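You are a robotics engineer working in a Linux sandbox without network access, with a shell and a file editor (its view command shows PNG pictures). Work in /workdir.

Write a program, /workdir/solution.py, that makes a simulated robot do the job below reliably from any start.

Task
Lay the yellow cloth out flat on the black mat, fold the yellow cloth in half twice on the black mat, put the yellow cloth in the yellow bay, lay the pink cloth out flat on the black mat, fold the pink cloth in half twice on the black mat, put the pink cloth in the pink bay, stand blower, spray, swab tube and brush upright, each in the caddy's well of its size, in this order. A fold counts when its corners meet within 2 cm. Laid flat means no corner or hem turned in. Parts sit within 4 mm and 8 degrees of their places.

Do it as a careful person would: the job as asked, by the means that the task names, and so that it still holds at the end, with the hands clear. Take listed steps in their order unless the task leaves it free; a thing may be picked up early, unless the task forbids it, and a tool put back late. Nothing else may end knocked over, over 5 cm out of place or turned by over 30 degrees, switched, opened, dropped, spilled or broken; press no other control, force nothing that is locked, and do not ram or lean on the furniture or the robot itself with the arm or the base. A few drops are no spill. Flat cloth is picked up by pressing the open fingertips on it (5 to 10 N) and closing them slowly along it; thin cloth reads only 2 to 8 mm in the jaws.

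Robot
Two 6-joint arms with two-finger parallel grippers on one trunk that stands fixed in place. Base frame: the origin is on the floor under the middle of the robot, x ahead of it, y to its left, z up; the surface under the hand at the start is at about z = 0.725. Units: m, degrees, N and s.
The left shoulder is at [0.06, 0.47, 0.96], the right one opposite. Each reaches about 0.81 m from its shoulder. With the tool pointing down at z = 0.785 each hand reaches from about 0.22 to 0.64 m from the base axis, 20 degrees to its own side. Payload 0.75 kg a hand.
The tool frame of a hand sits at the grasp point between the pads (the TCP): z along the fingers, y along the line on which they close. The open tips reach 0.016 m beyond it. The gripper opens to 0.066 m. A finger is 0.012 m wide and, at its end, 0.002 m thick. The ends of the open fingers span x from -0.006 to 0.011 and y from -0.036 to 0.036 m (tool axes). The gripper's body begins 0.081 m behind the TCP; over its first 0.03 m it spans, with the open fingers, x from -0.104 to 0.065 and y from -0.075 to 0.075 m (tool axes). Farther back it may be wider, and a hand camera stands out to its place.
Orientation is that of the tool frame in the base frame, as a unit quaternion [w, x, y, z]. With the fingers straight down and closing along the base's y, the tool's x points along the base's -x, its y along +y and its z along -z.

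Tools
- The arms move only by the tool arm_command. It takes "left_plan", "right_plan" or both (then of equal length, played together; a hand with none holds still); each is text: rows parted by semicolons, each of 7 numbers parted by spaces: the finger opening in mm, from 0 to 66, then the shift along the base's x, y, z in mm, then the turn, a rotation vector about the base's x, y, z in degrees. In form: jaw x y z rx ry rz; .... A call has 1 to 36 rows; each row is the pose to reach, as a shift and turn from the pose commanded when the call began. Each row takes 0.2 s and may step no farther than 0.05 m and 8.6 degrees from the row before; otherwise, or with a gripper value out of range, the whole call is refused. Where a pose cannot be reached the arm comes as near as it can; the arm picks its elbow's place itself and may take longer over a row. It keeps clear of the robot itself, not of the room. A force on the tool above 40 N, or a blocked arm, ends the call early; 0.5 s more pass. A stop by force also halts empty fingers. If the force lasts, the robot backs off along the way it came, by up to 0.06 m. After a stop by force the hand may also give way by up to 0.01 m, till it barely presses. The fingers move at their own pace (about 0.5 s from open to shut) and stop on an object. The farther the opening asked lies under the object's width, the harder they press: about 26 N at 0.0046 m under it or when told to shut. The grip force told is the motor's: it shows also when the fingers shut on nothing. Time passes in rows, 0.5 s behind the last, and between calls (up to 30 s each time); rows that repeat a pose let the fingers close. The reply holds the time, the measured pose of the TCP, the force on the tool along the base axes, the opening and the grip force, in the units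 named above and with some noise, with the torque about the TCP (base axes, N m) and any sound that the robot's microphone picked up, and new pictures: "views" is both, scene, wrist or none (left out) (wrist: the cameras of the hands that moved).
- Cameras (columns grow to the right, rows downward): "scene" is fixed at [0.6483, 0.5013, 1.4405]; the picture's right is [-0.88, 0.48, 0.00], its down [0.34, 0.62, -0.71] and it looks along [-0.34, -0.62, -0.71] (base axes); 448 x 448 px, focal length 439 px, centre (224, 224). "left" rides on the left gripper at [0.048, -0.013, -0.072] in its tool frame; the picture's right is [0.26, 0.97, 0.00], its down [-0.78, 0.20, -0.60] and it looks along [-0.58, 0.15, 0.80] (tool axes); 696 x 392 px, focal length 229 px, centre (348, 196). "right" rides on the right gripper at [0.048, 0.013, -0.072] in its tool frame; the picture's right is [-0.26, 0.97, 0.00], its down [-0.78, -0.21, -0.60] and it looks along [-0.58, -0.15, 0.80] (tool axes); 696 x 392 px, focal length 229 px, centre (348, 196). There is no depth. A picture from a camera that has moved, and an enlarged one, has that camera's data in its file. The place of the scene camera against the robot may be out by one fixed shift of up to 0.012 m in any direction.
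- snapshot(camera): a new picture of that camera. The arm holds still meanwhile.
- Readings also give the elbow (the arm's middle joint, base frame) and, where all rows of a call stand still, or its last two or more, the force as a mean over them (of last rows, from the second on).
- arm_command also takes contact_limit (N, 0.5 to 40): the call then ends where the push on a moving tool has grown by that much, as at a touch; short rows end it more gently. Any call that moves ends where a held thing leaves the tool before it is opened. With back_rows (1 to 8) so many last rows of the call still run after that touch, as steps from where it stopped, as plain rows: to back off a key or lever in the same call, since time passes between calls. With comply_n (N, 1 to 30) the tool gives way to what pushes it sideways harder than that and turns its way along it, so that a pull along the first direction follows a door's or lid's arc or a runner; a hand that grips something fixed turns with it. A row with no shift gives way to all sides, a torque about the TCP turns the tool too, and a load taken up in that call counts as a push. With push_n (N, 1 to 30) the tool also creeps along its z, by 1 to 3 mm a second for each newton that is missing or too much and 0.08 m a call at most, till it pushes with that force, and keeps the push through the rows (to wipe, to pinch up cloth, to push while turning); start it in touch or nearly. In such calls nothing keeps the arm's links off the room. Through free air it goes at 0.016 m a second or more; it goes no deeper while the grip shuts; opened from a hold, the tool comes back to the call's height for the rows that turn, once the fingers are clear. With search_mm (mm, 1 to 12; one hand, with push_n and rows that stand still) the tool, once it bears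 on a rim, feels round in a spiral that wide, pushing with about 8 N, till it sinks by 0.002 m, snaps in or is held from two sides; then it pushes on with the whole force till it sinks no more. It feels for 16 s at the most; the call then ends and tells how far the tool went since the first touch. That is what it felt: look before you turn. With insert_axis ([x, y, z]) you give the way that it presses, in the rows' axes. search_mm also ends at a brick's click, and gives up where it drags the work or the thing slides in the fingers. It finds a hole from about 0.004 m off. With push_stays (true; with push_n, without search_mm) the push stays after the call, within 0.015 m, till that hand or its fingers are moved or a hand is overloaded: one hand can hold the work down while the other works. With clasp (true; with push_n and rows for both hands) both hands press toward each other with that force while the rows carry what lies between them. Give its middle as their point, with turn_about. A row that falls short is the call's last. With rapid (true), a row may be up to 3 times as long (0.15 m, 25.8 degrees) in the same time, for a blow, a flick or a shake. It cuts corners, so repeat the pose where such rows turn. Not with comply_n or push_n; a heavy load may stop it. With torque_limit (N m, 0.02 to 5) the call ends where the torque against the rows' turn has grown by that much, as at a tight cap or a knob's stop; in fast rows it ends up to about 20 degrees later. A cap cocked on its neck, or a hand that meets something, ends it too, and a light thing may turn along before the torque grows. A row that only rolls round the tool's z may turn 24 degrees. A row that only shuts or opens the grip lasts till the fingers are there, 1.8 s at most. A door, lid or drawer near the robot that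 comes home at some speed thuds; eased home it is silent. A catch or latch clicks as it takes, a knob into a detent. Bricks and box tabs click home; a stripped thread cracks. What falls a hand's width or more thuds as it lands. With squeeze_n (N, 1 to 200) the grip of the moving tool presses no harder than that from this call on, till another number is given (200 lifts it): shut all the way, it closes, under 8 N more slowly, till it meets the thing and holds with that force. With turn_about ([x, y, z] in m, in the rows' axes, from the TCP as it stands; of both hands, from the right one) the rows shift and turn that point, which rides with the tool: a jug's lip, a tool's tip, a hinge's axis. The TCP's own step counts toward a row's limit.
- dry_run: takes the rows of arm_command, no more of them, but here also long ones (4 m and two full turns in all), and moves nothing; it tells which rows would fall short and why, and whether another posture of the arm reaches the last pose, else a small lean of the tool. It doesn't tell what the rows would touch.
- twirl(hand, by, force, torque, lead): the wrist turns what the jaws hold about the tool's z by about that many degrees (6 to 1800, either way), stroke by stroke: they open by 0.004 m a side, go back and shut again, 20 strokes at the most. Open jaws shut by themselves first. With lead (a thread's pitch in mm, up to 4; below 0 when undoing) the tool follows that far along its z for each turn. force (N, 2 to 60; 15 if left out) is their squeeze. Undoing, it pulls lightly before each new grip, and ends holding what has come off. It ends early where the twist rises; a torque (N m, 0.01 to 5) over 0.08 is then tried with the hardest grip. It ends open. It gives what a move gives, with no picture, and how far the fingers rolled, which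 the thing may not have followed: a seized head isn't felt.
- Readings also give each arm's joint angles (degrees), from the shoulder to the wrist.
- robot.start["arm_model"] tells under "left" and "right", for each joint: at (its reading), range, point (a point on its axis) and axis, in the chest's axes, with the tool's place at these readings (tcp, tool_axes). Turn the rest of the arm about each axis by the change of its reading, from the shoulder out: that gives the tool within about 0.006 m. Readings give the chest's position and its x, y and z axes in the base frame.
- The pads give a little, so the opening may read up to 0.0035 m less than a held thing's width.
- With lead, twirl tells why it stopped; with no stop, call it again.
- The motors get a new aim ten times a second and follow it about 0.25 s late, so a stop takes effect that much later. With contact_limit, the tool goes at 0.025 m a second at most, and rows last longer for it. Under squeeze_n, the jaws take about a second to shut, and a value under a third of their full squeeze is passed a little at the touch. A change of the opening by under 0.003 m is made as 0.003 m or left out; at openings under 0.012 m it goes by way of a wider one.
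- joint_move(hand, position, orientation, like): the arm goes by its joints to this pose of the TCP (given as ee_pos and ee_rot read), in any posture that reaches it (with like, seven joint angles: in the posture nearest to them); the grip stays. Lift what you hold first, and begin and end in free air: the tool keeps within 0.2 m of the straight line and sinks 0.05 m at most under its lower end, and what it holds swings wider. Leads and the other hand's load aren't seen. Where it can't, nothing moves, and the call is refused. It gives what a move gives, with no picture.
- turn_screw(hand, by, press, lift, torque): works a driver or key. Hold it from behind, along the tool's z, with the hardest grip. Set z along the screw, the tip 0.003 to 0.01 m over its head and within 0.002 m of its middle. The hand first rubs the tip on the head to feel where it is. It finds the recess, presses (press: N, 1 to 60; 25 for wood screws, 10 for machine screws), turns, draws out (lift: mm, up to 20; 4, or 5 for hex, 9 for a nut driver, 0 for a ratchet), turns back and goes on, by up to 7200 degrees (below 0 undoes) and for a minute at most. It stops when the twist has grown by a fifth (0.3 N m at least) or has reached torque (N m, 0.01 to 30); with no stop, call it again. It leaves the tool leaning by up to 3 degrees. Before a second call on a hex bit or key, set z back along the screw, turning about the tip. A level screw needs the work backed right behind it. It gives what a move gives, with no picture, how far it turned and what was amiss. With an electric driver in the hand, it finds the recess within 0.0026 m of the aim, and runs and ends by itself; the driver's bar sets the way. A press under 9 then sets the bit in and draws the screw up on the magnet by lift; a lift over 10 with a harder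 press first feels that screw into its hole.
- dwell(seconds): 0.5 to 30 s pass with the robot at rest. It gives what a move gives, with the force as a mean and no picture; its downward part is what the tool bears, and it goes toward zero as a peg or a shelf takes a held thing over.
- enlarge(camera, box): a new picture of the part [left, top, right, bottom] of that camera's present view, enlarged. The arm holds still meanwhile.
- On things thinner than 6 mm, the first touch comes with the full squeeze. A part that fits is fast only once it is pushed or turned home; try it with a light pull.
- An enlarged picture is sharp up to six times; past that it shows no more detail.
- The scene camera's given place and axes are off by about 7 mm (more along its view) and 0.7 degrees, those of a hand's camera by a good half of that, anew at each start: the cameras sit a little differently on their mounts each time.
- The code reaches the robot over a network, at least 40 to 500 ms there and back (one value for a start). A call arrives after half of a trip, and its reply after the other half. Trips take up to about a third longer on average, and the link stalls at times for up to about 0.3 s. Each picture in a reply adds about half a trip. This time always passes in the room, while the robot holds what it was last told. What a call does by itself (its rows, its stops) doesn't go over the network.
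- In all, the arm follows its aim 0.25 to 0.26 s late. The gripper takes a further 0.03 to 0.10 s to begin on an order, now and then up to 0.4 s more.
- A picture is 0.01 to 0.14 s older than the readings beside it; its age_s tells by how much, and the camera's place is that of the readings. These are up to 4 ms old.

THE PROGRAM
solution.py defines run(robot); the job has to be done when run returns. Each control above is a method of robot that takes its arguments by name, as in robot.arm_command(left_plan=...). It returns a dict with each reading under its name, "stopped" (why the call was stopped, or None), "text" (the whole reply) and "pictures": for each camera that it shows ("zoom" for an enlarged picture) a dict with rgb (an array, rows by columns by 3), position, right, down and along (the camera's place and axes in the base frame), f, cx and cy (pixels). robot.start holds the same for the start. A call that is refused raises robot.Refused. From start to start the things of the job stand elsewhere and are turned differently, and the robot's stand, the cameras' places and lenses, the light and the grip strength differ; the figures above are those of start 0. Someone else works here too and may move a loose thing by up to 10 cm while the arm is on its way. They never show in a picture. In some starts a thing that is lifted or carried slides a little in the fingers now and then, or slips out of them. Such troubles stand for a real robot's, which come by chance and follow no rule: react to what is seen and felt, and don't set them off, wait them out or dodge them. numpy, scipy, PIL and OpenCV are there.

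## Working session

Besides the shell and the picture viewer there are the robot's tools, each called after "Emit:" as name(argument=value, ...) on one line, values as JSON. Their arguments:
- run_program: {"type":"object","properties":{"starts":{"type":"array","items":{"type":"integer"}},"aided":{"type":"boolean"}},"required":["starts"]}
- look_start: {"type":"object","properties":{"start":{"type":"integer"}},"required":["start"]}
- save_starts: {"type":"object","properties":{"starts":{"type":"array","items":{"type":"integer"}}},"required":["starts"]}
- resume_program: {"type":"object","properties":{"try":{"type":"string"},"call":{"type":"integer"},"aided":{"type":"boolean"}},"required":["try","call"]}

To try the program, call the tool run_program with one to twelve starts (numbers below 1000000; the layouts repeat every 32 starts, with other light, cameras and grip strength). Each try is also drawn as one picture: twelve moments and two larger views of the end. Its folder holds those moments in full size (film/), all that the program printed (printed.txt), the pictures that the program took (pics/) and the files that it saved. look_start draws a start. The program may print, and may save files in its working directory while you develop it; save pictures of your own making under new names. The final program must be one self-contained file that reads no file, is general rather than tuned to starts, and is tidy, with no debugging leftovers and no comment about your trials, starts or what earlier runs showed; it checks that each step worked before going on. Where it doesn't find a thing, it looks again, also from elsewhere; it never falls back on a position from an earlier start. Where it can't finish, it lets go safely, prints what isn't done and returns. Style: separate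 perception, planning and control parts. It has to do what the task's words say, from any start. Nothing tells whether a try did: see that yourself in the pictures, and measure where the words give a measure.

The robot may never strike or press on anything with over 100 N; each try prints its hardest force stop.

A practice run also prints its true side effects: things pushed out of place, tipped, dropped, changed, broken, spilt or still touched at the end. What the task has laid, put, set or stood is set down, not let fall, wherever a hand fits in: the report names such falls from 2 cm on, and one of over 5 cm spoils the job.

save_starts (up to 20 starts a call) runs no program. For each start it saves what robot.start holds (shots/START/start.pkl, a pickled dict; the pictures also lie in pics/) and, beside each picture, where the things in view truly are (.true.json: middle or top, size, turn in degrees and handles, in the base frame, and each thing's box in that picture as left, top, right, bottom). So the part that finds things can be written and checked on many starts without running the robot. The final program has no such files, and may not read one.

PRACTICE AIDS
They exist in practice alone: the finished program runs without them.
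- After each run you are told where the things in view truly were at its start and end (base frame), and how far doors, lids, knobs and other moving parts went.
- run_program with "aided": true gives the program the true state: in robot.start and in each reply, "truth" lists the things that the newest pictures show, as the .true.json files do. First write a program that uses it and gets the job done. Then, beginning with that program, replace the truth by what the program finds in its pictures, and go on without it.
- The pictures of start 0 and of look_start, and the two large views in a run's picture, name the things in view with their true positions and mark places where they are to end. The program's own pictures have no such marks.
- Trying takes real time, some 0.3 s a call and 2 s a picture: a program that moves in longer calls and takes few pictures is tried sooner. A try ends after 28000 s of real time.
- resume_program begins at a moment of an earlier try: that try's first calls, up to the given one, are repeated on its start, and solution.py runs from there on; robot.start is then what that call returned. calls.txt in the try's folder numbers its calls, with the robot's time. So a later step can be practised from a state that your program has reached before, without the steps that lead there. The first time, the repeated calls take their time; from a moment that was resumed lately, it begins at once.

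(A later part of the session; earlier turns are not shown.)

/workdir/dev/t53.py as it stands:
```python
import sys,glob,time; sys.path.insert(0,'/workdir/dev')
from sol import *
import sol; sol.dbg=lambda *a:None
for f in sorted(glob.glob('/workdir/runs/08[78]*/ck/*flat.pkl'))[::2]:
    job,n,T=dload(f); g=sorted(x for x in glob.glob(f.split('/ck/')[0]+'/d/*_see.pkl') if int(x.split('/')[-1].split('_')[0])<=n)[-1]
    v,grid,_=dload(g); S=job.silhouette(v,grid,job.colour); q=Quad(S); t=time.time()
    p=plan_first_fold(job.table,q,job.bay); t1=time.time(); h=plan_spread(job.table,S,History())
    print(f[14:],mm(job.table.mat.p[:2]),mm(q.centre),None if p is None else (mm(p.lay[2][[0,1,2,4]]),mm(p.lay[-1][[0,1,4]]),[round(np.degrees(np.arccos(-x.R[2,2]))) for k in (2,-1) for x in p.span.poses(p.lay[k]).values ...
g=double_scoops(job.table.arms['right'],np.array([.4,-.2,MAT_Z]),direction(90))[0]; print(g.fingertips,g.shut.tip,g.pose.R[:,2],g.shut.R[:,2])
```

```bash
cd /workdir; cat src/b_perception2.py; cat dev/x42.py dev/x46.py
```

```text
# --------------------------------------------------------------------------------------
# Perception: the cloths
# --------------------------------------------------------------------------------------
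@dataclass
class Corner:
    """A convex point of a silhouette, with the directions in which its two edges leave it."""

    point: np.ndarray
    ahead: np.ndarray
    behind: np.ndarray
    crookedness: float
    index: int

    @property
    def inward(self):
        return unit(self.ahead + self.behind)

    @property
    def angle(self):
        return float(np.degrees(np.arccos(np.clip(self.ahead @ self.behind, -1, 1))))


def fit_line(points):
    """Middle, direction (from the first point to the last) and scatter of points on a line."""
    middle = points.mean(axis=0)
    _, spread, axes = np.linalg.svd(points - middle, full_matrices=False)
    return middle, axes[0] * np.sign(axes[0] @ (points[-1] - points[0])), spread[1] / np.sqrt(len(points))


def crossing(a, along_a, b, along_b):
    return a + along_a * np.linalg.lstsq(np.stack([along_a, -along_b], axis=1), b - a, rcond=None)[0][0]


def shadow_lines(light, mask):
    """How much darker than its surroundings each cell of the mask is: layers' edges and creases."""
    fine, coarse = (ndimage.gaussian_filter(np.log(light + 5) * mask, blur) / np.maximum(ndimage.gaussian_filter(1.0 * mask, blur), 0.001)
                    for blur in (1, 4))
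    return (coarse - fine) * mask


class Silhouette:
    """The shape of a cloth seen from above. Its rim runs anticlockwise, a point each mm."""

    def __init__(self, view, grid, mask):
        self.view, self.grid, self.mask = view, grid, mask
        light, known = grid.sample(view, view.rgb.max(axis=2).astype(np.float32), CLOTH_Z)
        self.shadows = shadow_lines(light, ndimage.binary_erosion(mask, iterations=3))
        cells = max(cv2.findContours(mask.astype(np.uint8), cv2.RETR_EXTERNAL, cv2.CHAIN_APPROX_NONE)[0], key=len)[:, 0, ::-1]
        unknown = cv2.dilate(np.pad(~known, 1, constant_values=True).astype(np.uint8), np.ones((7, 7), np.uint8))[1:-1, 1:-1]
        self.hidden = float(unknown[cells[:, 0], cells[:, 1]].sum() * grid.step)
        rim = ndimage.gaussian_filter1d(grid.places(cells), 1.5, axis=0, mode="wrap")
        if np.sum(rim[:, 0] * np.roll(rim[:, 1], -1) - rim[:, 1] * np.roll(rim[:, 0], -1)) < 0:
            rim = rim[::-1]
        run = np.concatenate([[0], np.cumsum(np.linalg.norm(np.diff(rim, axis=0), axis=1))])
        self.rim = np.stack([np.interp(np.arange(0, run[-1], 0.001), run, rim[:, k]) for k in (0, 1)], axis=1)
        self.area = float(mask.sum() * grid.step ** 2)
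        self.centre = grid.places(np.argwhere(mask).mean(axis=0))
        self.corners = self.find_corners()

    def stretch(self, first, last):
        """The rim's points from one index to another, in that order."""
        return self.rim[np.arange(first, last, 1 if last > first else -1) % len(self.rim)]

    def find_corners(self, arm=22):
        ahead, behind = np.roll(self.rim, -arm, axis=0) - self.rim, self.rim - np.roll(self.rim, arm, axis=0)
        bend = np.arctan2(behind[:, 0] * ahead[:, 1] - behind[:, 1] * ahead[:, 0], (behind * ahead).sum(axis=1))
        peaks = (bend == ndimage.maximum_filter1d(bend, 2 * arm + 1, mode="wrap")) & (bend > np.radians(24))
        corners = []
        for index in np.flatnonzero(peaks):
            (a, ahead, off_a), (b, behind, off_b) = (fit_line(self.stretch(index + 5 * way, index + 40 * way)) for way in (1, -1))
            point = crossing(a, ahead, b, behind)
            blunt = norm(point - self.rim[index])
            corners.append(Corner(point if blunt < 0.005 else self.rim[index], ahead, behind,
                                  max(off_a, off_b, 0.2 * blunt), int(index)))
        return corners

    def inward(self, index, arm=25):
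        """The direction into the cloth at a point of the rim."""
        return left_of(unit(self.rim[(index + arm) % len(self.rim)] - self.rim[index - arm]))

    def covers(self, places):
        cells = np.moveaxis(self.grid.cells(places), -1, 0)
        return ndimage.map_coordinates(self.mask.astype(np.uint8), cells.reshape(2, -1), order=0).reshape(cells.shape[1:]) > 0

    def shadow_near(self, place, reach):
        """The strength of the shadow lines within reach of a place."""
        return float(np.percentile(self.shadows[np.linalg.norm(self.grid.points(0.0)[..., :2] - place, axis=2) < reach], 98))

    def section(self, place, along, reach):
        """From where to where the cloth lies on a line through `place`, within `reach` of it."""
        steps = np.arange(-reach, reach, 0.001)
        runs, count = ndimage.label(self.covers(place + steps[:, None] * along))
        if not count:
            return 0.0, 0.0
        run = steps[runs == runs[np.where(runs > 0, np.abs(steps), np.inf).argmin()]]
        return float(run[0]), float(run[-1])

    def extent(self, along):
        return float((self.rim @ along).min()), float((self.rim @ along).max())


def over_caddy(caddy, places, margin):
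    """Whether places lie within a margin round the caddy, whose frame is given."""
    local = (np.asarray(places)[..., :2] - caddy.p[:2]) @ caddy.R[:2, :2]
    return np.all((local > CADDY_BOX[0] - margin) & (local < CADDY_BOX[1] + margin), axis=-1)


def largest_patch(mask):
    mask = ndimage.binary_fill_holes(cv2.morphologyEx(mask.astype(np.uint8), cv2.MORPH_OPEN, np.ones((3, 3), np.uint8)))
    patches, count = ndimage.label(mask)
    return patches == 1 + np.bincount(patches.ravel(), minlength=2)[1:].argmax()


def cloth_silhouette(view, colour, grid, barred=False):
    """The largest patch of the colour outside the barred cells, or None."""
    strength, known = grid.sample(view, colour_strength(view.rgb, colour), CLOTH_Z)
    allowed = known & ~np.asarray(barred)
    core = largest_patch((strength > 0.12) & allowed)
    if core.sum() * grid.step ** 2 < 0.003:
        return None
    distance = ndimage.distance_transform_edt(~core) * grid.step
    around = np.median(np.clip(strength[(distance > 0.005) & (distance < 0.015)], -0.12, 0.05))
    mask = (strength > (np.median(strength[core]) + around) / 2) & allowed & (distance < 0.02)
    return Silhouette(view, grid, largest_patch(mask))


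class Quad:
    """The four straight sides that fit a silhouette best. The corners run near right, far
    right, far left, near left; side k leads from corner k to the next."""

    def __init__(self, shape):
        self.shape = shape
        box = cv2.boxPoints(cv2.minAreaRect((1000 * shape.rim).astype(np.float32))).astype(float) / 1000
        box = box[np.argsort([wrap(heading(corner - box.mean(axis=0))) for corner in box])]
        sides = [self.fit_side(start, end) for start, end in zip(box, np.roll(box, -1, axis=0))]
        self.corners = np.array([crossing(*sides[k - 1], *sides[k]) for k in range(4)])
        self.centre = self.corners.mean(axis=0)
        self.sides = np.roll(self.corners, -1, axis=0) - self.corners
        self.lengths = side_lengths(self.corners)
        depth = np.min([(shape.rim - corner) @ left_of(unit(side)) for corner, side in zip(self.corners, self.sides)], axis=0)
        from_corners = np.linalg.norm(shape.rim - self.corners[:, None], axis=2)
        self.dent, self.bulge = float(depth[from_corners.min(axis=0) > 0.03].max(initial=0.0)), float(-depth.min())
        self.blunts = from_corners.min(axis=1)
        self.blunt = float(self.blunts.max())
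        self.skew = abs(norm(self.corners[2] - self.corners[0]) - norm(self.corners[3] - self.corners[1]))

    def fit_side(self, start, end):
        along = unit(end - start)
        run, depth = (self.shape.rim - start) @ along, (self.shape.rim - start) @ left_of(along)
        near = (run > 0.015) & (run < norm(end - start) - 0.015) & (depth < 0.035)
        if near.sum() < 10:
            return start, along
        line = np.array([0.0, np.median(depth[near])])
        for _ in range(8):
            line = np.polyfit(run[near], depth[near], 1, w=1 / np.hypot(0.002, depth[near] - np.polyval(line, run[near])))
        return start + line[1] * left_of(along), unit(along + line[0] * left_of(along))

    def middle_of(self, side):
        return self.corners[side] + self.sides[side] / 2

    def rim_at(self, side, onward=0.0):
        """The point of the true rim by the middle of a side, or so far on from it."""
        inside = self.middle_of(side) + onward * unit(self.sides[side]) + 0.02 * self.inward(side)
        return inside + self.shape.section(inside, self.inward(side), 0.04)[0] * self.inward(side)

    def inward(self, side):
        return left_of(unit(self.sides[side]))

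    def margin_on(self, frame, size):
        """How far the cloth keeps inside a rectangle of that size round a frame."""
        return float((size / 2 - np.abs((self.shape.rim - frame.p[:2]) @ frame.R[:2, :2])).min())


def best_seam(worth):
    """The smooth path down the rows that gathers the most: its column in each row, and its mean."""
    sums, bends = [worth[0]], np.arange(-3, 4)
    def ways(row):
        return np.lib.stride_tricks.sliding_window_view(np.pad(row, 3, constant_values=-np.inf), 7) - 0.001 * bends ** 2
    for row in worth[1:]:
        sums.append(ways(sums[-1]).max(axis=1) + row)
    path = [int(sums[-1].argmax())]
    for row in sums[-2::-1]:
        path.append(path[-1] + bends[ways(row)[path[-1]].argmax()])
    return np.array(path[::-1]), sums[-1].max() / len(worth)


def innermost_edge(view, centre, outward, runs, depths, z):
    """The edge of the top layer on one side of a folded cloth: the innermost line, within these
    runs along that side and depths from the centre, where the picture turns sharply darker.
    Gives a point of it and its direction, or None."""
    runs, depths = np.arange(*runs, 0.0005), np.arange(*depths, 0.0005)
    places = centre + depths[:, None] * outward + runs[:, None, None] * left_of(outward)
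    pixels = view.project(np.insert(places, 2, z, axis=2).reshape(-1, 3))[0].reshape(places.shape).astype(np.float32)
    light = cv2.GaussianBlur(view.rgb.astype(np.float32).sum(axis=2), (0, 0), 0.6)
    plan = np.log(cv2.remap(light, pixels, None, cv2.INTER_LINEAR, borderMode=cv2.BORDER_REPLICATE) + 10)
    fine, coarse = (ndimage.gaussian_filter(plan, (4, blur), order=(0, 1))[4::8] for blur in (1.5, 5))
    drops = np.clip(3.76 * (coarse - fine), -0.06, 0.06)
    least, edge = max(0.016, 3.6 * np.median(np.abs(drops[:, :40]))), None
    while True:
        path, strength = best_seam(drops)
        if strength < least:
            return edge
        edge = fit_line(places[4::8][np.arange(len(path)), path])[:2]
        drops[np.arange(len(depths)) > path[:, None] - 4] = -0.06


def top_face(view, centre, axes, z):
    """The corners of the top layer of a cloth that is folded twice, in the order of a Quad's, or None."""
    edges = [innermost_edge(view, centre, way * axes[axis], (-0.045, 0.045), (0.02, 0.087), z)
             for axis, way in ((1, -1), (0, 1), (1, 1), (0, -1))]
    return np.array([crossing(*edges[k - 1], *edges[k]) for k in range(4)]) if all(edges) else None


def side_lengths(corners):
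    return np.linalg.norm(np.roll(corners, -1, axis=0) - corners, axis=1)


class Strip(Quad):
    """A cloth that lies folded once on the mat, its hems toward the robot."""

    def shortfalls(self, side=3):
        """How far the top layer's hem stays behind the outline, by each of its ends."""
        inward = self.inward(side)
        edges = [innermost_edge(self.shape.view, self.middle_of(side), -inward, runs, (-0.06, 0.006), MAT_Z + 0.003)
                 for runs in ((-0.118, -0.06), (0.06, 0.118))]
        return [(edge[0] - self.middle_of(side)) @ inward if edge else 0.0 for edge in edges]

    def is_neat(self, leeway):
        """Whether its corners are together."""
        return (np.all(np.abs(self.lengths - CLOTH_SIDE * np.array([0.5, 1, 0.5, 1]) - [0, 0.002, 0, 0.002]) < np.array([0.011, 0.013, 0.011, 0.013]) + leeway)
                and self.blunt < 0.013 + leeway and max(self.dent, self.bulge) < 0.011 + leeway)


class Packet(Quad):
    """A cloth that lies folded twice on the mat, its four corners at the near left."""

    def __init__(self, shape):
        super().__init__(shape)
        self.face = top_face(shape.view, self.centre, [self.inward(3), self.inward(0)], MAT_Z + 0.005)

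    def is_compact(self, leeway):
        """Whether no layer sticks out."""
        return self.face is not None and self.lengths.max() < 0.1395 + leeway

    def is_neat(self, leeway):
        """Whether, besides, the top layer is of full size and reaches to the open corner."""
        return (self.is_compact(leeway) and side_lengths(self.face).min() > 0.116 - leeway
                and norm(self.corners[3] - self.face[3]) < 0.017 + leeway)


def shows_colour(view, colour, places, z):
    """The share of these places at which the view shows the colour."""
    pixels = view.project(np.insert(places, 2, z, axis=1))[0]
    return float(np.mean(ndimage.map_coordinates(colour_strength(view.rgb, colour), pixels.T[::-1], order=1) > 0.12))


def stowed_face(view, colour, bay, caddy):
    """The top face of a folded cloth that fills its bay and lies nowhere on the walls, or None."""
    axes = caddy.R[:2, :2].T
    square = np.array([(x, y) for x, y in itertools.product(np.linspace(-1, 1, 21), repeat=2) if max(abs(x), abs(y)) == 1]) @ axes
    if shows_colour(view, colour, bay + 0.035 * square, BAY_Z) < 0.9 or shows_colour(view, colour, bay + 0.09 * square, CADDY_TOP) > 0.03:
        return None
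    return top_face(view, bay, axes, BAY_Z + 0.0065)


def heap_in_bay(view, colour, bay):
    """The place in a bay that lies deepest inside the colour, or None if only its frame shows."""
    grid = Grid(bay - 0.066, bay + 0.066, 0.001)
    strength, known = grid.sample(view, colour_strength(view.rgb, colour), BAY_Z + 0.005)
    depth = ndimage.distance_transform_edt(np.pad((strength > 0.12) & known, 1))[1:-1, 1:-1] * grid.step
    return grid.places(np.unravel_index(depth.argmax(), depth.shape)) if depth.max() > 0.02 else None


@dataclass
class Lack:
    """A place on the rim of an open cloth where so much of it seems turned in. The lower the
    rank, the surer it is that this side, and not the opposite one, is at fault."""

    point: np.ndarray
    outward: np.ndarray
    depth: float
    rank: int = 0
    shadow: float = 0.0

    @property
    def is_curable(self):
        """Whether a stroke may turn it out: it shows on top, or is too small to be a tuck underneath."""
        return self.depth > 0.009 and (self.shadow > 0.05 or self.depth < (0.02 if self.rank else 0.036))


def find_lacks(sheet):
    """Where a nearly open cloth falls short of its full square: blunt corners, and both ends
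    of each line across it that is too short."""
    shape, lacks = sheet.shape, []
    for corner, blunt in zip(sheet.corners, sheet.blunts):
        index = int(np.linalg.norm(shape.rim - corner, axis=1).argmin())
        outward = -shape.inward(index, 8)
        lacks.append(Lack(shape.rim[index], outward, 1.5 * blunt, 0, shape.shadow_near(shape.rim[index] - 0.015 * outward, 0.025)))
    for side in range(4):
        inward, opposite = sheet.inward(side), (side + 2) % 4
        runs, depths = ((shape.rim - sheet.corners[side]) @ way for way in (unit(sheet.sides[side]), inward))
        for run in np.linspace(0.017, sheet.lengths[side] - 0.017, 9):
            line = np.flatnonzero(np.abs(runs - run) < 0.004)
            if len(line):
                first, last = line[depths[line].argmin()], line[depths[line].argmax()]
                dent_opposite = max(0.0, (shape.rim[last] - sheet.corners[opposite]) @ sheet.inward(opposite))
                depth = CLOTH_SIDE - (depths[last] - depths[first]) - dent_opposite
                here, there = (shape.shadow_near(shape.rim[end] + way * inward, 0.025) for end, way in ((first, 0.015), (last, -0.015)))
                lacks.append(Lack(shape.rim[first], -inward, depth, 0 if depths[first] > 0.005 else 1 if here > there else 2, here))
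    return lacks


def worst_lack(sheet):
    return max(lack.depth for lack in find_lacks(sheet))
def run(robot):
    rig=Rig(robot); calibrate(rig); ClothJob.MOVES=30
    find=ClothJob.find
    def timed(s,*a):
        if _ST['t']>LIMIT: raise Unfinished('time')
        return find(s,*a)
    ClothJob.find=timed
    for colour in ('yellow','pink'):
        try: ClothJob(rig,colour).do()
        except Unfinished as e: dbg('UNFINISHED',e); break
LIMIT=580
def run(robot):
    rig=Rig(robot); items=ItemJob(rig); calibrate(rig)
    find=ClothJob.find
    def timed(s,cover=0.16):
        if _ST['t']>LIMIT and cover==0.16: raise Unfinished('time')
        return find(s,cover)
    ClothJob.find=timed
    for colour in ('yellow','pink'):
        job=ClothJob(rig,colour)
        if variant()%2: job.bay=job.table.caddy.apply(at_height(BAY_CENTRES[job.other_colour],0.0))[:2]
        try: job.do()
        except Unfinished as e: dbg('UNFINISHED',e); break
    checkpoint(items,'items')
    for item in ITEMS:
        try: items.stand(item)
        except Unfinished as e: dbg('UNFINISHED',e); break
    clear_hands(rig)
LIMIT=1300
```

```bash
cd /workdir; python3 dev/build.py lib; time python3 dev/t53.py; cat src/d_control.py
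```

```text
087_start1204/ck/137flat.pkl [451.4, -98.5] [456.0, -79.3] ([241.3, -79.7, 805.0, 218.0], [441.7, -78.5, 218.0], [12, 12, 6, 6]) True
087_start1205/ck/264flat.pkl [400.7, -153.2] [419.4, -125.0] None True
087_start1206/ck/707flat.pkl [446.4, -97.5] [430.7, -83.0] ([236.2, -78.7, 805.0, 220.0], [436.7, -77.6, 220.0], [14, 14, 6, 6]) True
087_start1207/ck/365flat.pkl [441.9, -105.2] [433.0, -69.7] ([232.1, -84.0, 805.0, 215.7], [512.0, -85.7, 215.7], [15, 15, 16, 0]) True
087_start1208/ck/495flat.pkl [448.3, -100.6] [450.1, -115.4] ([238.3, -81.2, 805.0, 218.4], [438.9, -80.7, 218.4], [13, 13, 6, 6]) True
087_start1209/ck/140flat.pkl [405.8, -150.7] [422.7, -126.0] None True
087_start1209/ck/541flat.pkl [405.8, -150.7] [409.0, -132.4] None True
087_start1211/ck/127flat.pkl [444.2, -101.5] [441.2, -79.5] ([234.3, -80.7, 805.0, 216.8], [514.3, -81.8, 216.8], [14, 14, 16, 0]) True
087_start1214/ck/276flat.pkl [454.9, -100.1] [463.2, -84.9] ([244.9, -80.3, 805.0, 217.4], [445.6, -80.1, 217.4], [11, 11, 6, 6]) True
087_start1215/ck/394flat.pkl [452.9, -105.0] [456.3, -79.0] ([243.0, -84.1, 805.0, 220.3], [523.0, -85.2, 220.3], [12, 12, 18, 0]) True
088_start1300/ck/208flat.pkl [450.8, -98.3] [435.1, -86.1] ([240.7, -79.3, 805.0, 215.9], [441.5, -78.4, 215.9], [12, 12, 6, 6]) True
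088_start1302/ck/154flat.pkl [446.9, -98.4] [441.5, -80.2] ([236.8, -79.5, 805.0, 218.9], [437.2, -78.5, 218.9], [13, 13, 6, 6]) True
088_start1303/ck/123flat.pkl [441.5, -103.6] [426.4, -69.5] ([231.7, -82.3, 805.0, 212.9], [432.0, -83.5, 212.9], [18, 18, 12, 12]) True
088_start1307/ck/143flat.pkl [443.3, -102.2] [425.9, -82.8] ([233.4, -81.2, 805.0, 217.1], [434.5, -82.2, 217.1], [14, 14, 6, 6]) True
088_start1307/ck/237flat.pkl [443.3, -102.2] [420.7, -80.2] ([233.4, -81.2, 805.0, 218.7], [434.5, -82.2, 218.7], [14, 14, 6, 6]) True
088_start1310/ck/199flat.pkl [455.3, -100.6] [440.6, -73.2] ([245.2, -81.2, 805.0, 216.5], [446.0, -80.6, 216.5], [11, 11, 6, 6]) True
[[ 0.4    -0.2129]
 [ 0.4    -0.1801]] [ 0.4    -0.1745  0.727 ] [ 0.      0.1045 -0.9945] [ 0.      0.1736 -0.9848]


# --------------------------------------------------------------------------------------
# Control: the arms and the cameras
# --------------------------------------------------------------------------------------
ROW_TIME = 0.2
JOINT_LAG = np.radians([0.12, 0.6, 0.3, 0.0, 0.0, 0.0])
TRIM_LIMIT = np.array([0.025] * 3 + [0.06] * 3)
STIFFNESS = 1400.0
# Fingertips that bear on the table creep outward by this share of the press, and in a slide
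# they stay behind by so much along and across the arm.
CREEP = 0.6
SLIDE_LAG = (0.005, 0.012)


class Unfinished(Exception):
    """A step of the job cannot be done."""


class Rig:
    """Moves the hands to calibrated poses. It keeps track of the commanded pose, since the
    robot's rows count from there, and trims away what the soft joints lag behind it."""

    def __init__(self, robot):
        self.robot, self.reading = robot, robot.start
        chest = np.array(robot.start["chest position"])
        self.kinematics = {hand: Kinematics(robot.start["arm_model"][hand], chest) for hand in HANDS}
        self.calibration = Calibration(self.kinematics, robot.start)
        self.commanded = {hand: read_pose(self.reading, hand) for hand in HANDS}
        self.aim = {hand: self.pose(hand) for hand in HANDS}
        self.trim = {hand: np.zeros(6) for hand in HANDS}
        self.leaning = {hand: np.zeros(6) for hand in HANDS}
        self.adrift = set()
        self.samples = {hand: View(robot.start["pictures"][hand], hand, self.calibration, robot.start) for hand in HANDS}
        self.jaw = {hand: min(1000 * self.reading[hand + "_width"], FULL_OPEN) for hand in HANDS}

    def pose(self, hand):
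        """Where the tool truly is."""
        return self.calibration.correction(hand, joint_angles(self.reading, hand)) @ read_pose(self.reading, hand)

    def width(self, hand):
        return self.reading[hand + "_width"]

    def force(self, hand):
        return np.array(self.reading.get(hand + "_mean force", self.reading[hand + "_ft_force"]))

    def outward(self, hand):
        return at_height(direction(radial(self.kinematics[hand], self.aim[hand].p)), 0.0)

    def joints_for(self, hand, pose):
        return self.kinematics[hand].inverse(self.calibration.as_read(hand, pose))[0]

    def command_for(self, hand, pose):
        """The command that leads the pose by what the joints' friction will hold back."""
        arm, read = self.kinematics[hand], self.calibration.as_read(hand, pose)
        q = arm.inverse(read)[0]
        ahead = arm.forward(q + JOINT_LAG * self.leaning[hand]) @ arm.forward(q).inverse() @ read
        return Pose(ahead.p + self.trim[hand][:3], turn(self.trim[hand][3:]) @ ahead.R)

    def lean_into(self, hand, before, after):
        """Notes which way each joint last moves on the way between two poses."""
        share = max(0.0, 1 - 0.015 / max(norm(after.p - before.p), 0.002 * before.angle_to(after), 1e-6))
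        change = self.joints_for(hand, after) - self.joints_for(hand, before.toward(after, share))
        self.leaning[hand] = np.clip(self.leaning[hand] + change / np.radians(0.2), -1, 1)

    def play(self, rows, **options):
        """Sends rows of (commanded pose, opening) for each hand. Gives why it stopped, if it did."""
        count = len(next(iter(rows.values())))
        for first in range(0, count, 36):
            plans = {}
            for hand, part in rows.items():
                origin = self.commanded[hand]
                numbers = [(jaw, *(1000 * (pose.p - origin.p)), *np.degrees(turn_vector(pose.R @ origin.R.T)))
                           for pose, jaw in part[first:first + 36]]
                plans[hand + "_plan"] = "; ".join(" ".join(f"{v:.3f}" for v in row) for row in numbers)
            self.reading = self.robot.arm_command(**plans, **options)
            short = re.search(r"out of reach\D*(\d+)", self.reading["text"])
            last = first + int(short.group(1)) if short else min(first + 36, count)
            for hand, part in rows.items():
                self.commanded[hand], self.jaw[hand] = part[last - 1]
            if self.reading["stopped"] or short:
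                dbg("STOP", self.reading["stopped"], self.reading["text"][:200].split("\ntime")[0])  #dbg
                for hand in rows:
                    self.aim[hand], self.trim[hand] = self.pose(hand), np.zeros(6)
                    if self.reading["stopped"] or hand + " hand out of reach" in self.reading["text"]:
                        self.commanded[hand] = read_pose(self.reading, hand)
                self.adrift |= set(rows) if short else set()
                return self.reading["stopped"] or "out of reach"
        return None

    def follow(self, paths, speed=0.2, jaws=None, pause=0, **options):
        """Takes the hands together through their lists of poses, at `speed` at the most."""
        paths = {hand: path if isinstance(path, list) else [path] for hand, path in paths.items()}
        jaws = {**self.jaw, **(jaws or {})}
        marks, lengths = {hand: [self.commanded[hand]] for hand in paths}, [0.0]
        for goals in zip(*paths.values()):
            for hand, goal in zip(paths, goals):
                self.lean_into(hand, self.aim[hand], goal)
                self.aim[hand] = goal
            goals = {hand: self.command_for(hand, self.aim[hand]) for hand in paths}
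            lengths.append(lengths[-1] + 1e-6 + max(
                max(norm(goal.p - marks[hand][-1].p) / min(speed * ROW_TIME, 0.048), marks[hand][-1].angle_to(goal) / 8.2)
                for hand, goal in goals.items()))
            for hand, goal in goals.items():
                marks[hand].append(goal)
        count = int(np.ceil(lengths[-1]))
        shares = np.interp(np.linspace(0, lengths[-1], count + 1)[1:], lengths, np.arange(len(lengths)))
        legs = np.minimum(shares.astype(int), len(lengths) - 2)
        rows = {hand: [(poses[leg].toward(poses[leg + 1], share - leg), jaws[hand]) for leg, share in zip(legs, shares)]
                + [(poses[-1], jaws[hand])] * pause for hand, poses in marks.items()}
        return self.play(rows, **options)

    def recover(self, hand):
        """Gives a hand that fell short of a row, or whose wrist has flipped over, a known
        command again, in the posture that the plans assume."""
        if hand not in self.adrift and joint_angles(self.reading, hand)[4] > 0:
            return
        dbg("RECOVER", hand)  #dbg
        self.follow({hand: self.pose(hand).shifted(max(0.0, 0.87 - self.pose(hand).tip[2]) * UP)})
        like = np.insert(np.degrees(self.kinematics[hand].inverse(REST[hand])[0]), 2, 0.0)
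        x, y, z, w = Rotation.from_matrix(REST[hand].R).as_quat()
        self.reading = self.robot.joint_move(hand=hand, position=REST[hand].p.tolist(), orientation=[w, x, y, z], like=like.tolist())
        self.commanded[hand], self.aim[hand], self.trim[hand] = read_pose(self.reading, hand), self.pose(hand), np.zeros(6)
        self.adrift.discard(hand)

    def travel(self, goals, over=0.84, **options):
        """Takes empty hands to their goals: up to the height `over`, across by the joints,
        so that no wrist runs into its end, and down."""
        paths = {}
        for hand, goal in goals.items():
            self.recover(hand)
            start, end = (pose.shifted(max(0.0, over - pose.tip[2]) * UP) for pose in (self.aim[hand], goal))
            paths[hand] = joint_path(self.kinematics[hand], start, end) + [goal]
        for stage in in_turns(paths):
            stop = self.follow(stage, speed=0.24, **options)
            if stop:
                return stop
        return None

    def miss(self, hand):
        """Shift and turn from where the tool is to where it was aimed."""
        pose, aim = self.pose(hand), self.aim[hand]
        return np.concatenate([aim.p - pose.p, turn_vector(aim.R @ pose.R.T)])

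    def settle(self, hands, within=0.0015, tries=4, axes=(1, 1, 1)):
        """Trims the command till the tools rest at their aims. Gives whether they do."""
        weights = np.array([*axes, 1, 1, 1], float)
        for _ in range(tries):
            off = [hand for hand in hands if norm(self.miss(hand)[:3] * axes) > within
                   or norm(self.miss(hand)[3:]) > np.radians(1.5)]
            if not off:
                return True
            for hand in off:
                miss = weights * self.miss(hand)
                self.lean_into(hand, self.aim[hand].shifted(-miss[:3]), self.aim[hand])
                self.trim[hand] = np.clip(self.trim[hand] + 0.6 * miss, -TRIM_LIMIT, TRIM_LIMIT)
            if self.follow({hand: self.aim[hand] for hand in off}, pause=1):
                return False
        return all(norm(self.miss(hand)[:3] * axes) <= within for hand in hands)

    def grip(self, jaws, rows=1, **options):
        """Changes the openings evenly over so many rows; the hands hold still."""
        return self.play({hand: [(self.commanded[hand], self.jaw[hand] + (jaw - self.jaw[hand]) * (k + 1) / rows)
                                 for k in range(rows)] for hand, jaw in jaws.items()}, **options)

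    def press(self, forces, deepest=0.014):
        """Lowers the hands, which are just over the surface, till each bears on it with its force."""
        sunk = {hand: 0.0 for hand in forces}
        for _ in range(5):
            steps = {hand: np.clip((force - self.force(hand)[2]) / STIFFNESS, -0.004, deepest - sunk[hand])
                     for hand, force in forces.items()}
            steps = {hand: step for hand, step in steps.items() if abs(step) > 0.001}
            if not steps:
                break
            for hand, step in steps.items():
                sunk[hand] += step
                self.aim[hand] = self.aim[hand].shifted(-step * UP)
            self.play({hand: [(self.commanded[hand].shifted(-step * (UP + CREEP * self.outward(hand))), self.jaw[hand])] * 3
                       for hand, step in steps.items()})

    def shift(self, shifts, **options):
        return self.follow({hand: self.aim[hand].shifted(shift) for hand, shift in shifts.items()}, **options)

    def rest(self, *hands):
        self.travel({hand: REST[hand] for hand in hands}, over=0.87)

    def approach(self, grasps):
        """Brings the open fingertips over their places. Gives whether they got there."""
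        staging = {hand: grasp.pose.shifted(0.06 * UP) for hand, grasp in grasps.items()}
        if len(grasps) == 2:
            apart = room_to_turn(staging)
            staging = {hand: within_reach(self.kinematics[hand], pose.shifted(apart[hand])) for hand, pose in staging.items()}
        idle = {hand: REST[hand] for hand in HANDS if hand not in grasps}
        return not self.travel({**staging, **idle}, over=0.81, jaws={hand: grasp.opening for hand, grasp in grasps.items()})

    def touch(self, grasps, trims=3):
        """Presses the fingertips, which are near their places, on them. Gives whether they got there."""
        if self.follow({hand: [grasp.pose.shifted(height * UP) for height in (0.04, 0.022)] for hand, grasp in grasps.items()},
                       speed=0.1, jaws={hand: grasp.opening for hand, grasp in grasps.items()}, pause=1):
            return False
        self.settle(grasps, 0.002, trims)
        if self.follow({hand: grasp.pose.shifted(0.002 * UP) for hand, grasp in grasps.items()}, speed=0.05, pause=2):
            return False
        self.press({hand: grasp.force for hand, grasp in grasps.items()})
        state(self, grasps, "pressed")  #dbg
        return True

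    def slide_lead(self, hand, drift):
        """How far the command must lead fingertips that are to slide by `drift`."""
        way, outward = at_height(drift, 0.0) / max(norm(drift[:2]), 0.003), self.outward(hand)
        along = (way @ outward) * outward
        return SLIDE_LAG[0] * along + SLIDE_LAG[1] * (way - along)

    def stroke(self, grasps, opening, shares):
        """Slides the fingertips along the surface to another opening, by these shares of the way."""
        leads = {hand: self.slide_lead(hand, grasp.drift) for hand, grasp in grasps.items()}
        stop = self.play({hand: [(grasp.moved(self.commanded[hand], share).shifted(min(1.0, 3 * share) * leads[hand]),
                                  grasp.opening + grasp.closed(share) * (opening - grasp.opening)) for share in shares]
                          for hand, grasp in grasps.items()})
        if not stop:
            self.aim.update({hand: grasp.moved(self.aim[hand], 1.0) for hand, grasp in grasps.items()})
        return stop

    def iron(self, strokes):
        """Presses the shut fingertips, which are near their places, on cloth and opens them slowly."""
        if self.touch(strokes, trims=1):
            self.stroke(strokes, FULL_OPEN, [*np.linspace(0.125, 1, 8), 1.0])
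            state(self, strokes, "ironed")  #dbg

    def nudge(self, hand, stroke):
        """Presses the fingertips on cloth and slides them along."""
        if self.approach({hand: stroke}) and self.touch({hand: stroke}, trims=1):
            self.stroke({hand: stroke}, stroke.opening, (0.25, 0.5, 0.75, 1.0, 1.0))
            state(self, [hand], "nudged")  #dbg
        self.withdraw([hand])

    def take(self, grasps):
        """Presses the open fingertips on cloth and shuts them slowly. Gives the hands that hold it."""
        if not (self.approach(grasps) and self.touch(grasps)):
            return []
        wait = max(grasp.wait for grasp in grasps.values())
        shares = [*np.arange(wait, 0.01, -0.12)[::-1], *(wait + (1 - wait) * np.array([0.18, 0.36, 0.54, 0.7, 1.0, 1.0]))]
        if self.stroke(grasps, 0.0, shares):
            self.grip({hand: 0.0 for hand in grasps})
        dbg("closing error", {h: (mm(self.pose(h).tip - g.shut.tip), mm(g.drift)) for h, g in grasps.items()})  #dbg
        state(self, grasps, "shut")  #dbg
        return self.holding(grasps)

    def holding(self, hands):
        return [hand for hand in hands if self.width(hand) > 0.0008]

    def pursue(self, paths, **options):
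        """Follows paths with cloth in the hands, also when it stirs in the fingers."""
        for _ in range(3):
            stop = self.follow(paths, **options)
            if not stop or "left" not in stop.replace("left hand", ""):
                break
            hand, path = next(iter(paths.items()))
            passed = np.argmin([norm(pose.p - self.aim[hand].p) for pose in path])
            paths = {hand: path[min(passed + 1, len(path) - 1):] for hand, path in paths.items()}
        return stop

    def let_go(self, hands, opening=36.0):
        """Opens the hands and takes them up and apart."""
        self.grip({hand: max(opening, self.jaw[hand]) for hand in hands})
        self.withdraw(hands)

    def withdraw(self, hands):
        poses = {hand: self.aim[hand].shifted(0.06 * UP) for hand in hands}
        apart = room_to_turn(poses) if len(poses) == 2 else {hand: np.zeros(3) for hand in hands}
        self.follow({hand: [within_reach(self.kinematics[hand], pose.shifted(share * apart[hand])) for share in (0, 1)]
                     for hand, pose in poses.items()}, speed=0.15)

    def look(self, camera, box=None):
        """A new view of a camera, or of the part `box` of its picture, enlarged."""
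        if box is None:
            picture = self.robot.snapshot(camera=camera)["pictures"][camera]
        else:
            picture = self.robot.enlarge(camera=camera, box=[int(v) for v in box])["pictures"]["zoom"]
        return View(picture, camera, self.calibration, self.reading)

    def face(self, hand, centre, cover, heights):
        """Has a hand's camera look down on a square of the table, with the other hand out of the way."""
        steps = np.linspace(-cover, cover, 7)
        points = np.array([at_height(centre + np.array(offset), MAT_Z) for offset in itertools.product(steps, steps)])
        pose = viewing_pose(self.kinematics[hand], self.samples[hand], points, heights)
        self.travel({**REST, hand: pose}, over=0.87, jaws={hand: FULL_OPEN}, pause=2)

    def survey(self, hand, centre, cover, margin, heights=(0.48, 0.42, 0.36, 0.30)):
        """An enlarged view of a square of the table, and a plan of it with a margin."""
        self.face(hand, centre, cover, heights)
        grid = Grid(centre - cover - margin, centre + cover + margin, 0.001)
        return self.look_at(hand, grid.points(MAT_Z)[::10, ::10].reshape(-1, 3)), grid

    def look_at(self, hand, points):
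        """An enlarged view of the part of a hand's picture that shows these points."""
        sample = self.samples[hand]
        pixels = sample.project(points, self.pose(hand) @ self.calibration.camera_in_tool(hand))[0]
        size = np.array(sample.rgb.shape[1::-1])
        low = np.clip(pixels.min(axis=0), 0, size - 40)
        return self.look(hand, [*low, *np.clip(pixels.max(axis=0), low + 40, size)])
real	0m4.723s
user	0m4.666s
sys	0m0.248s
```

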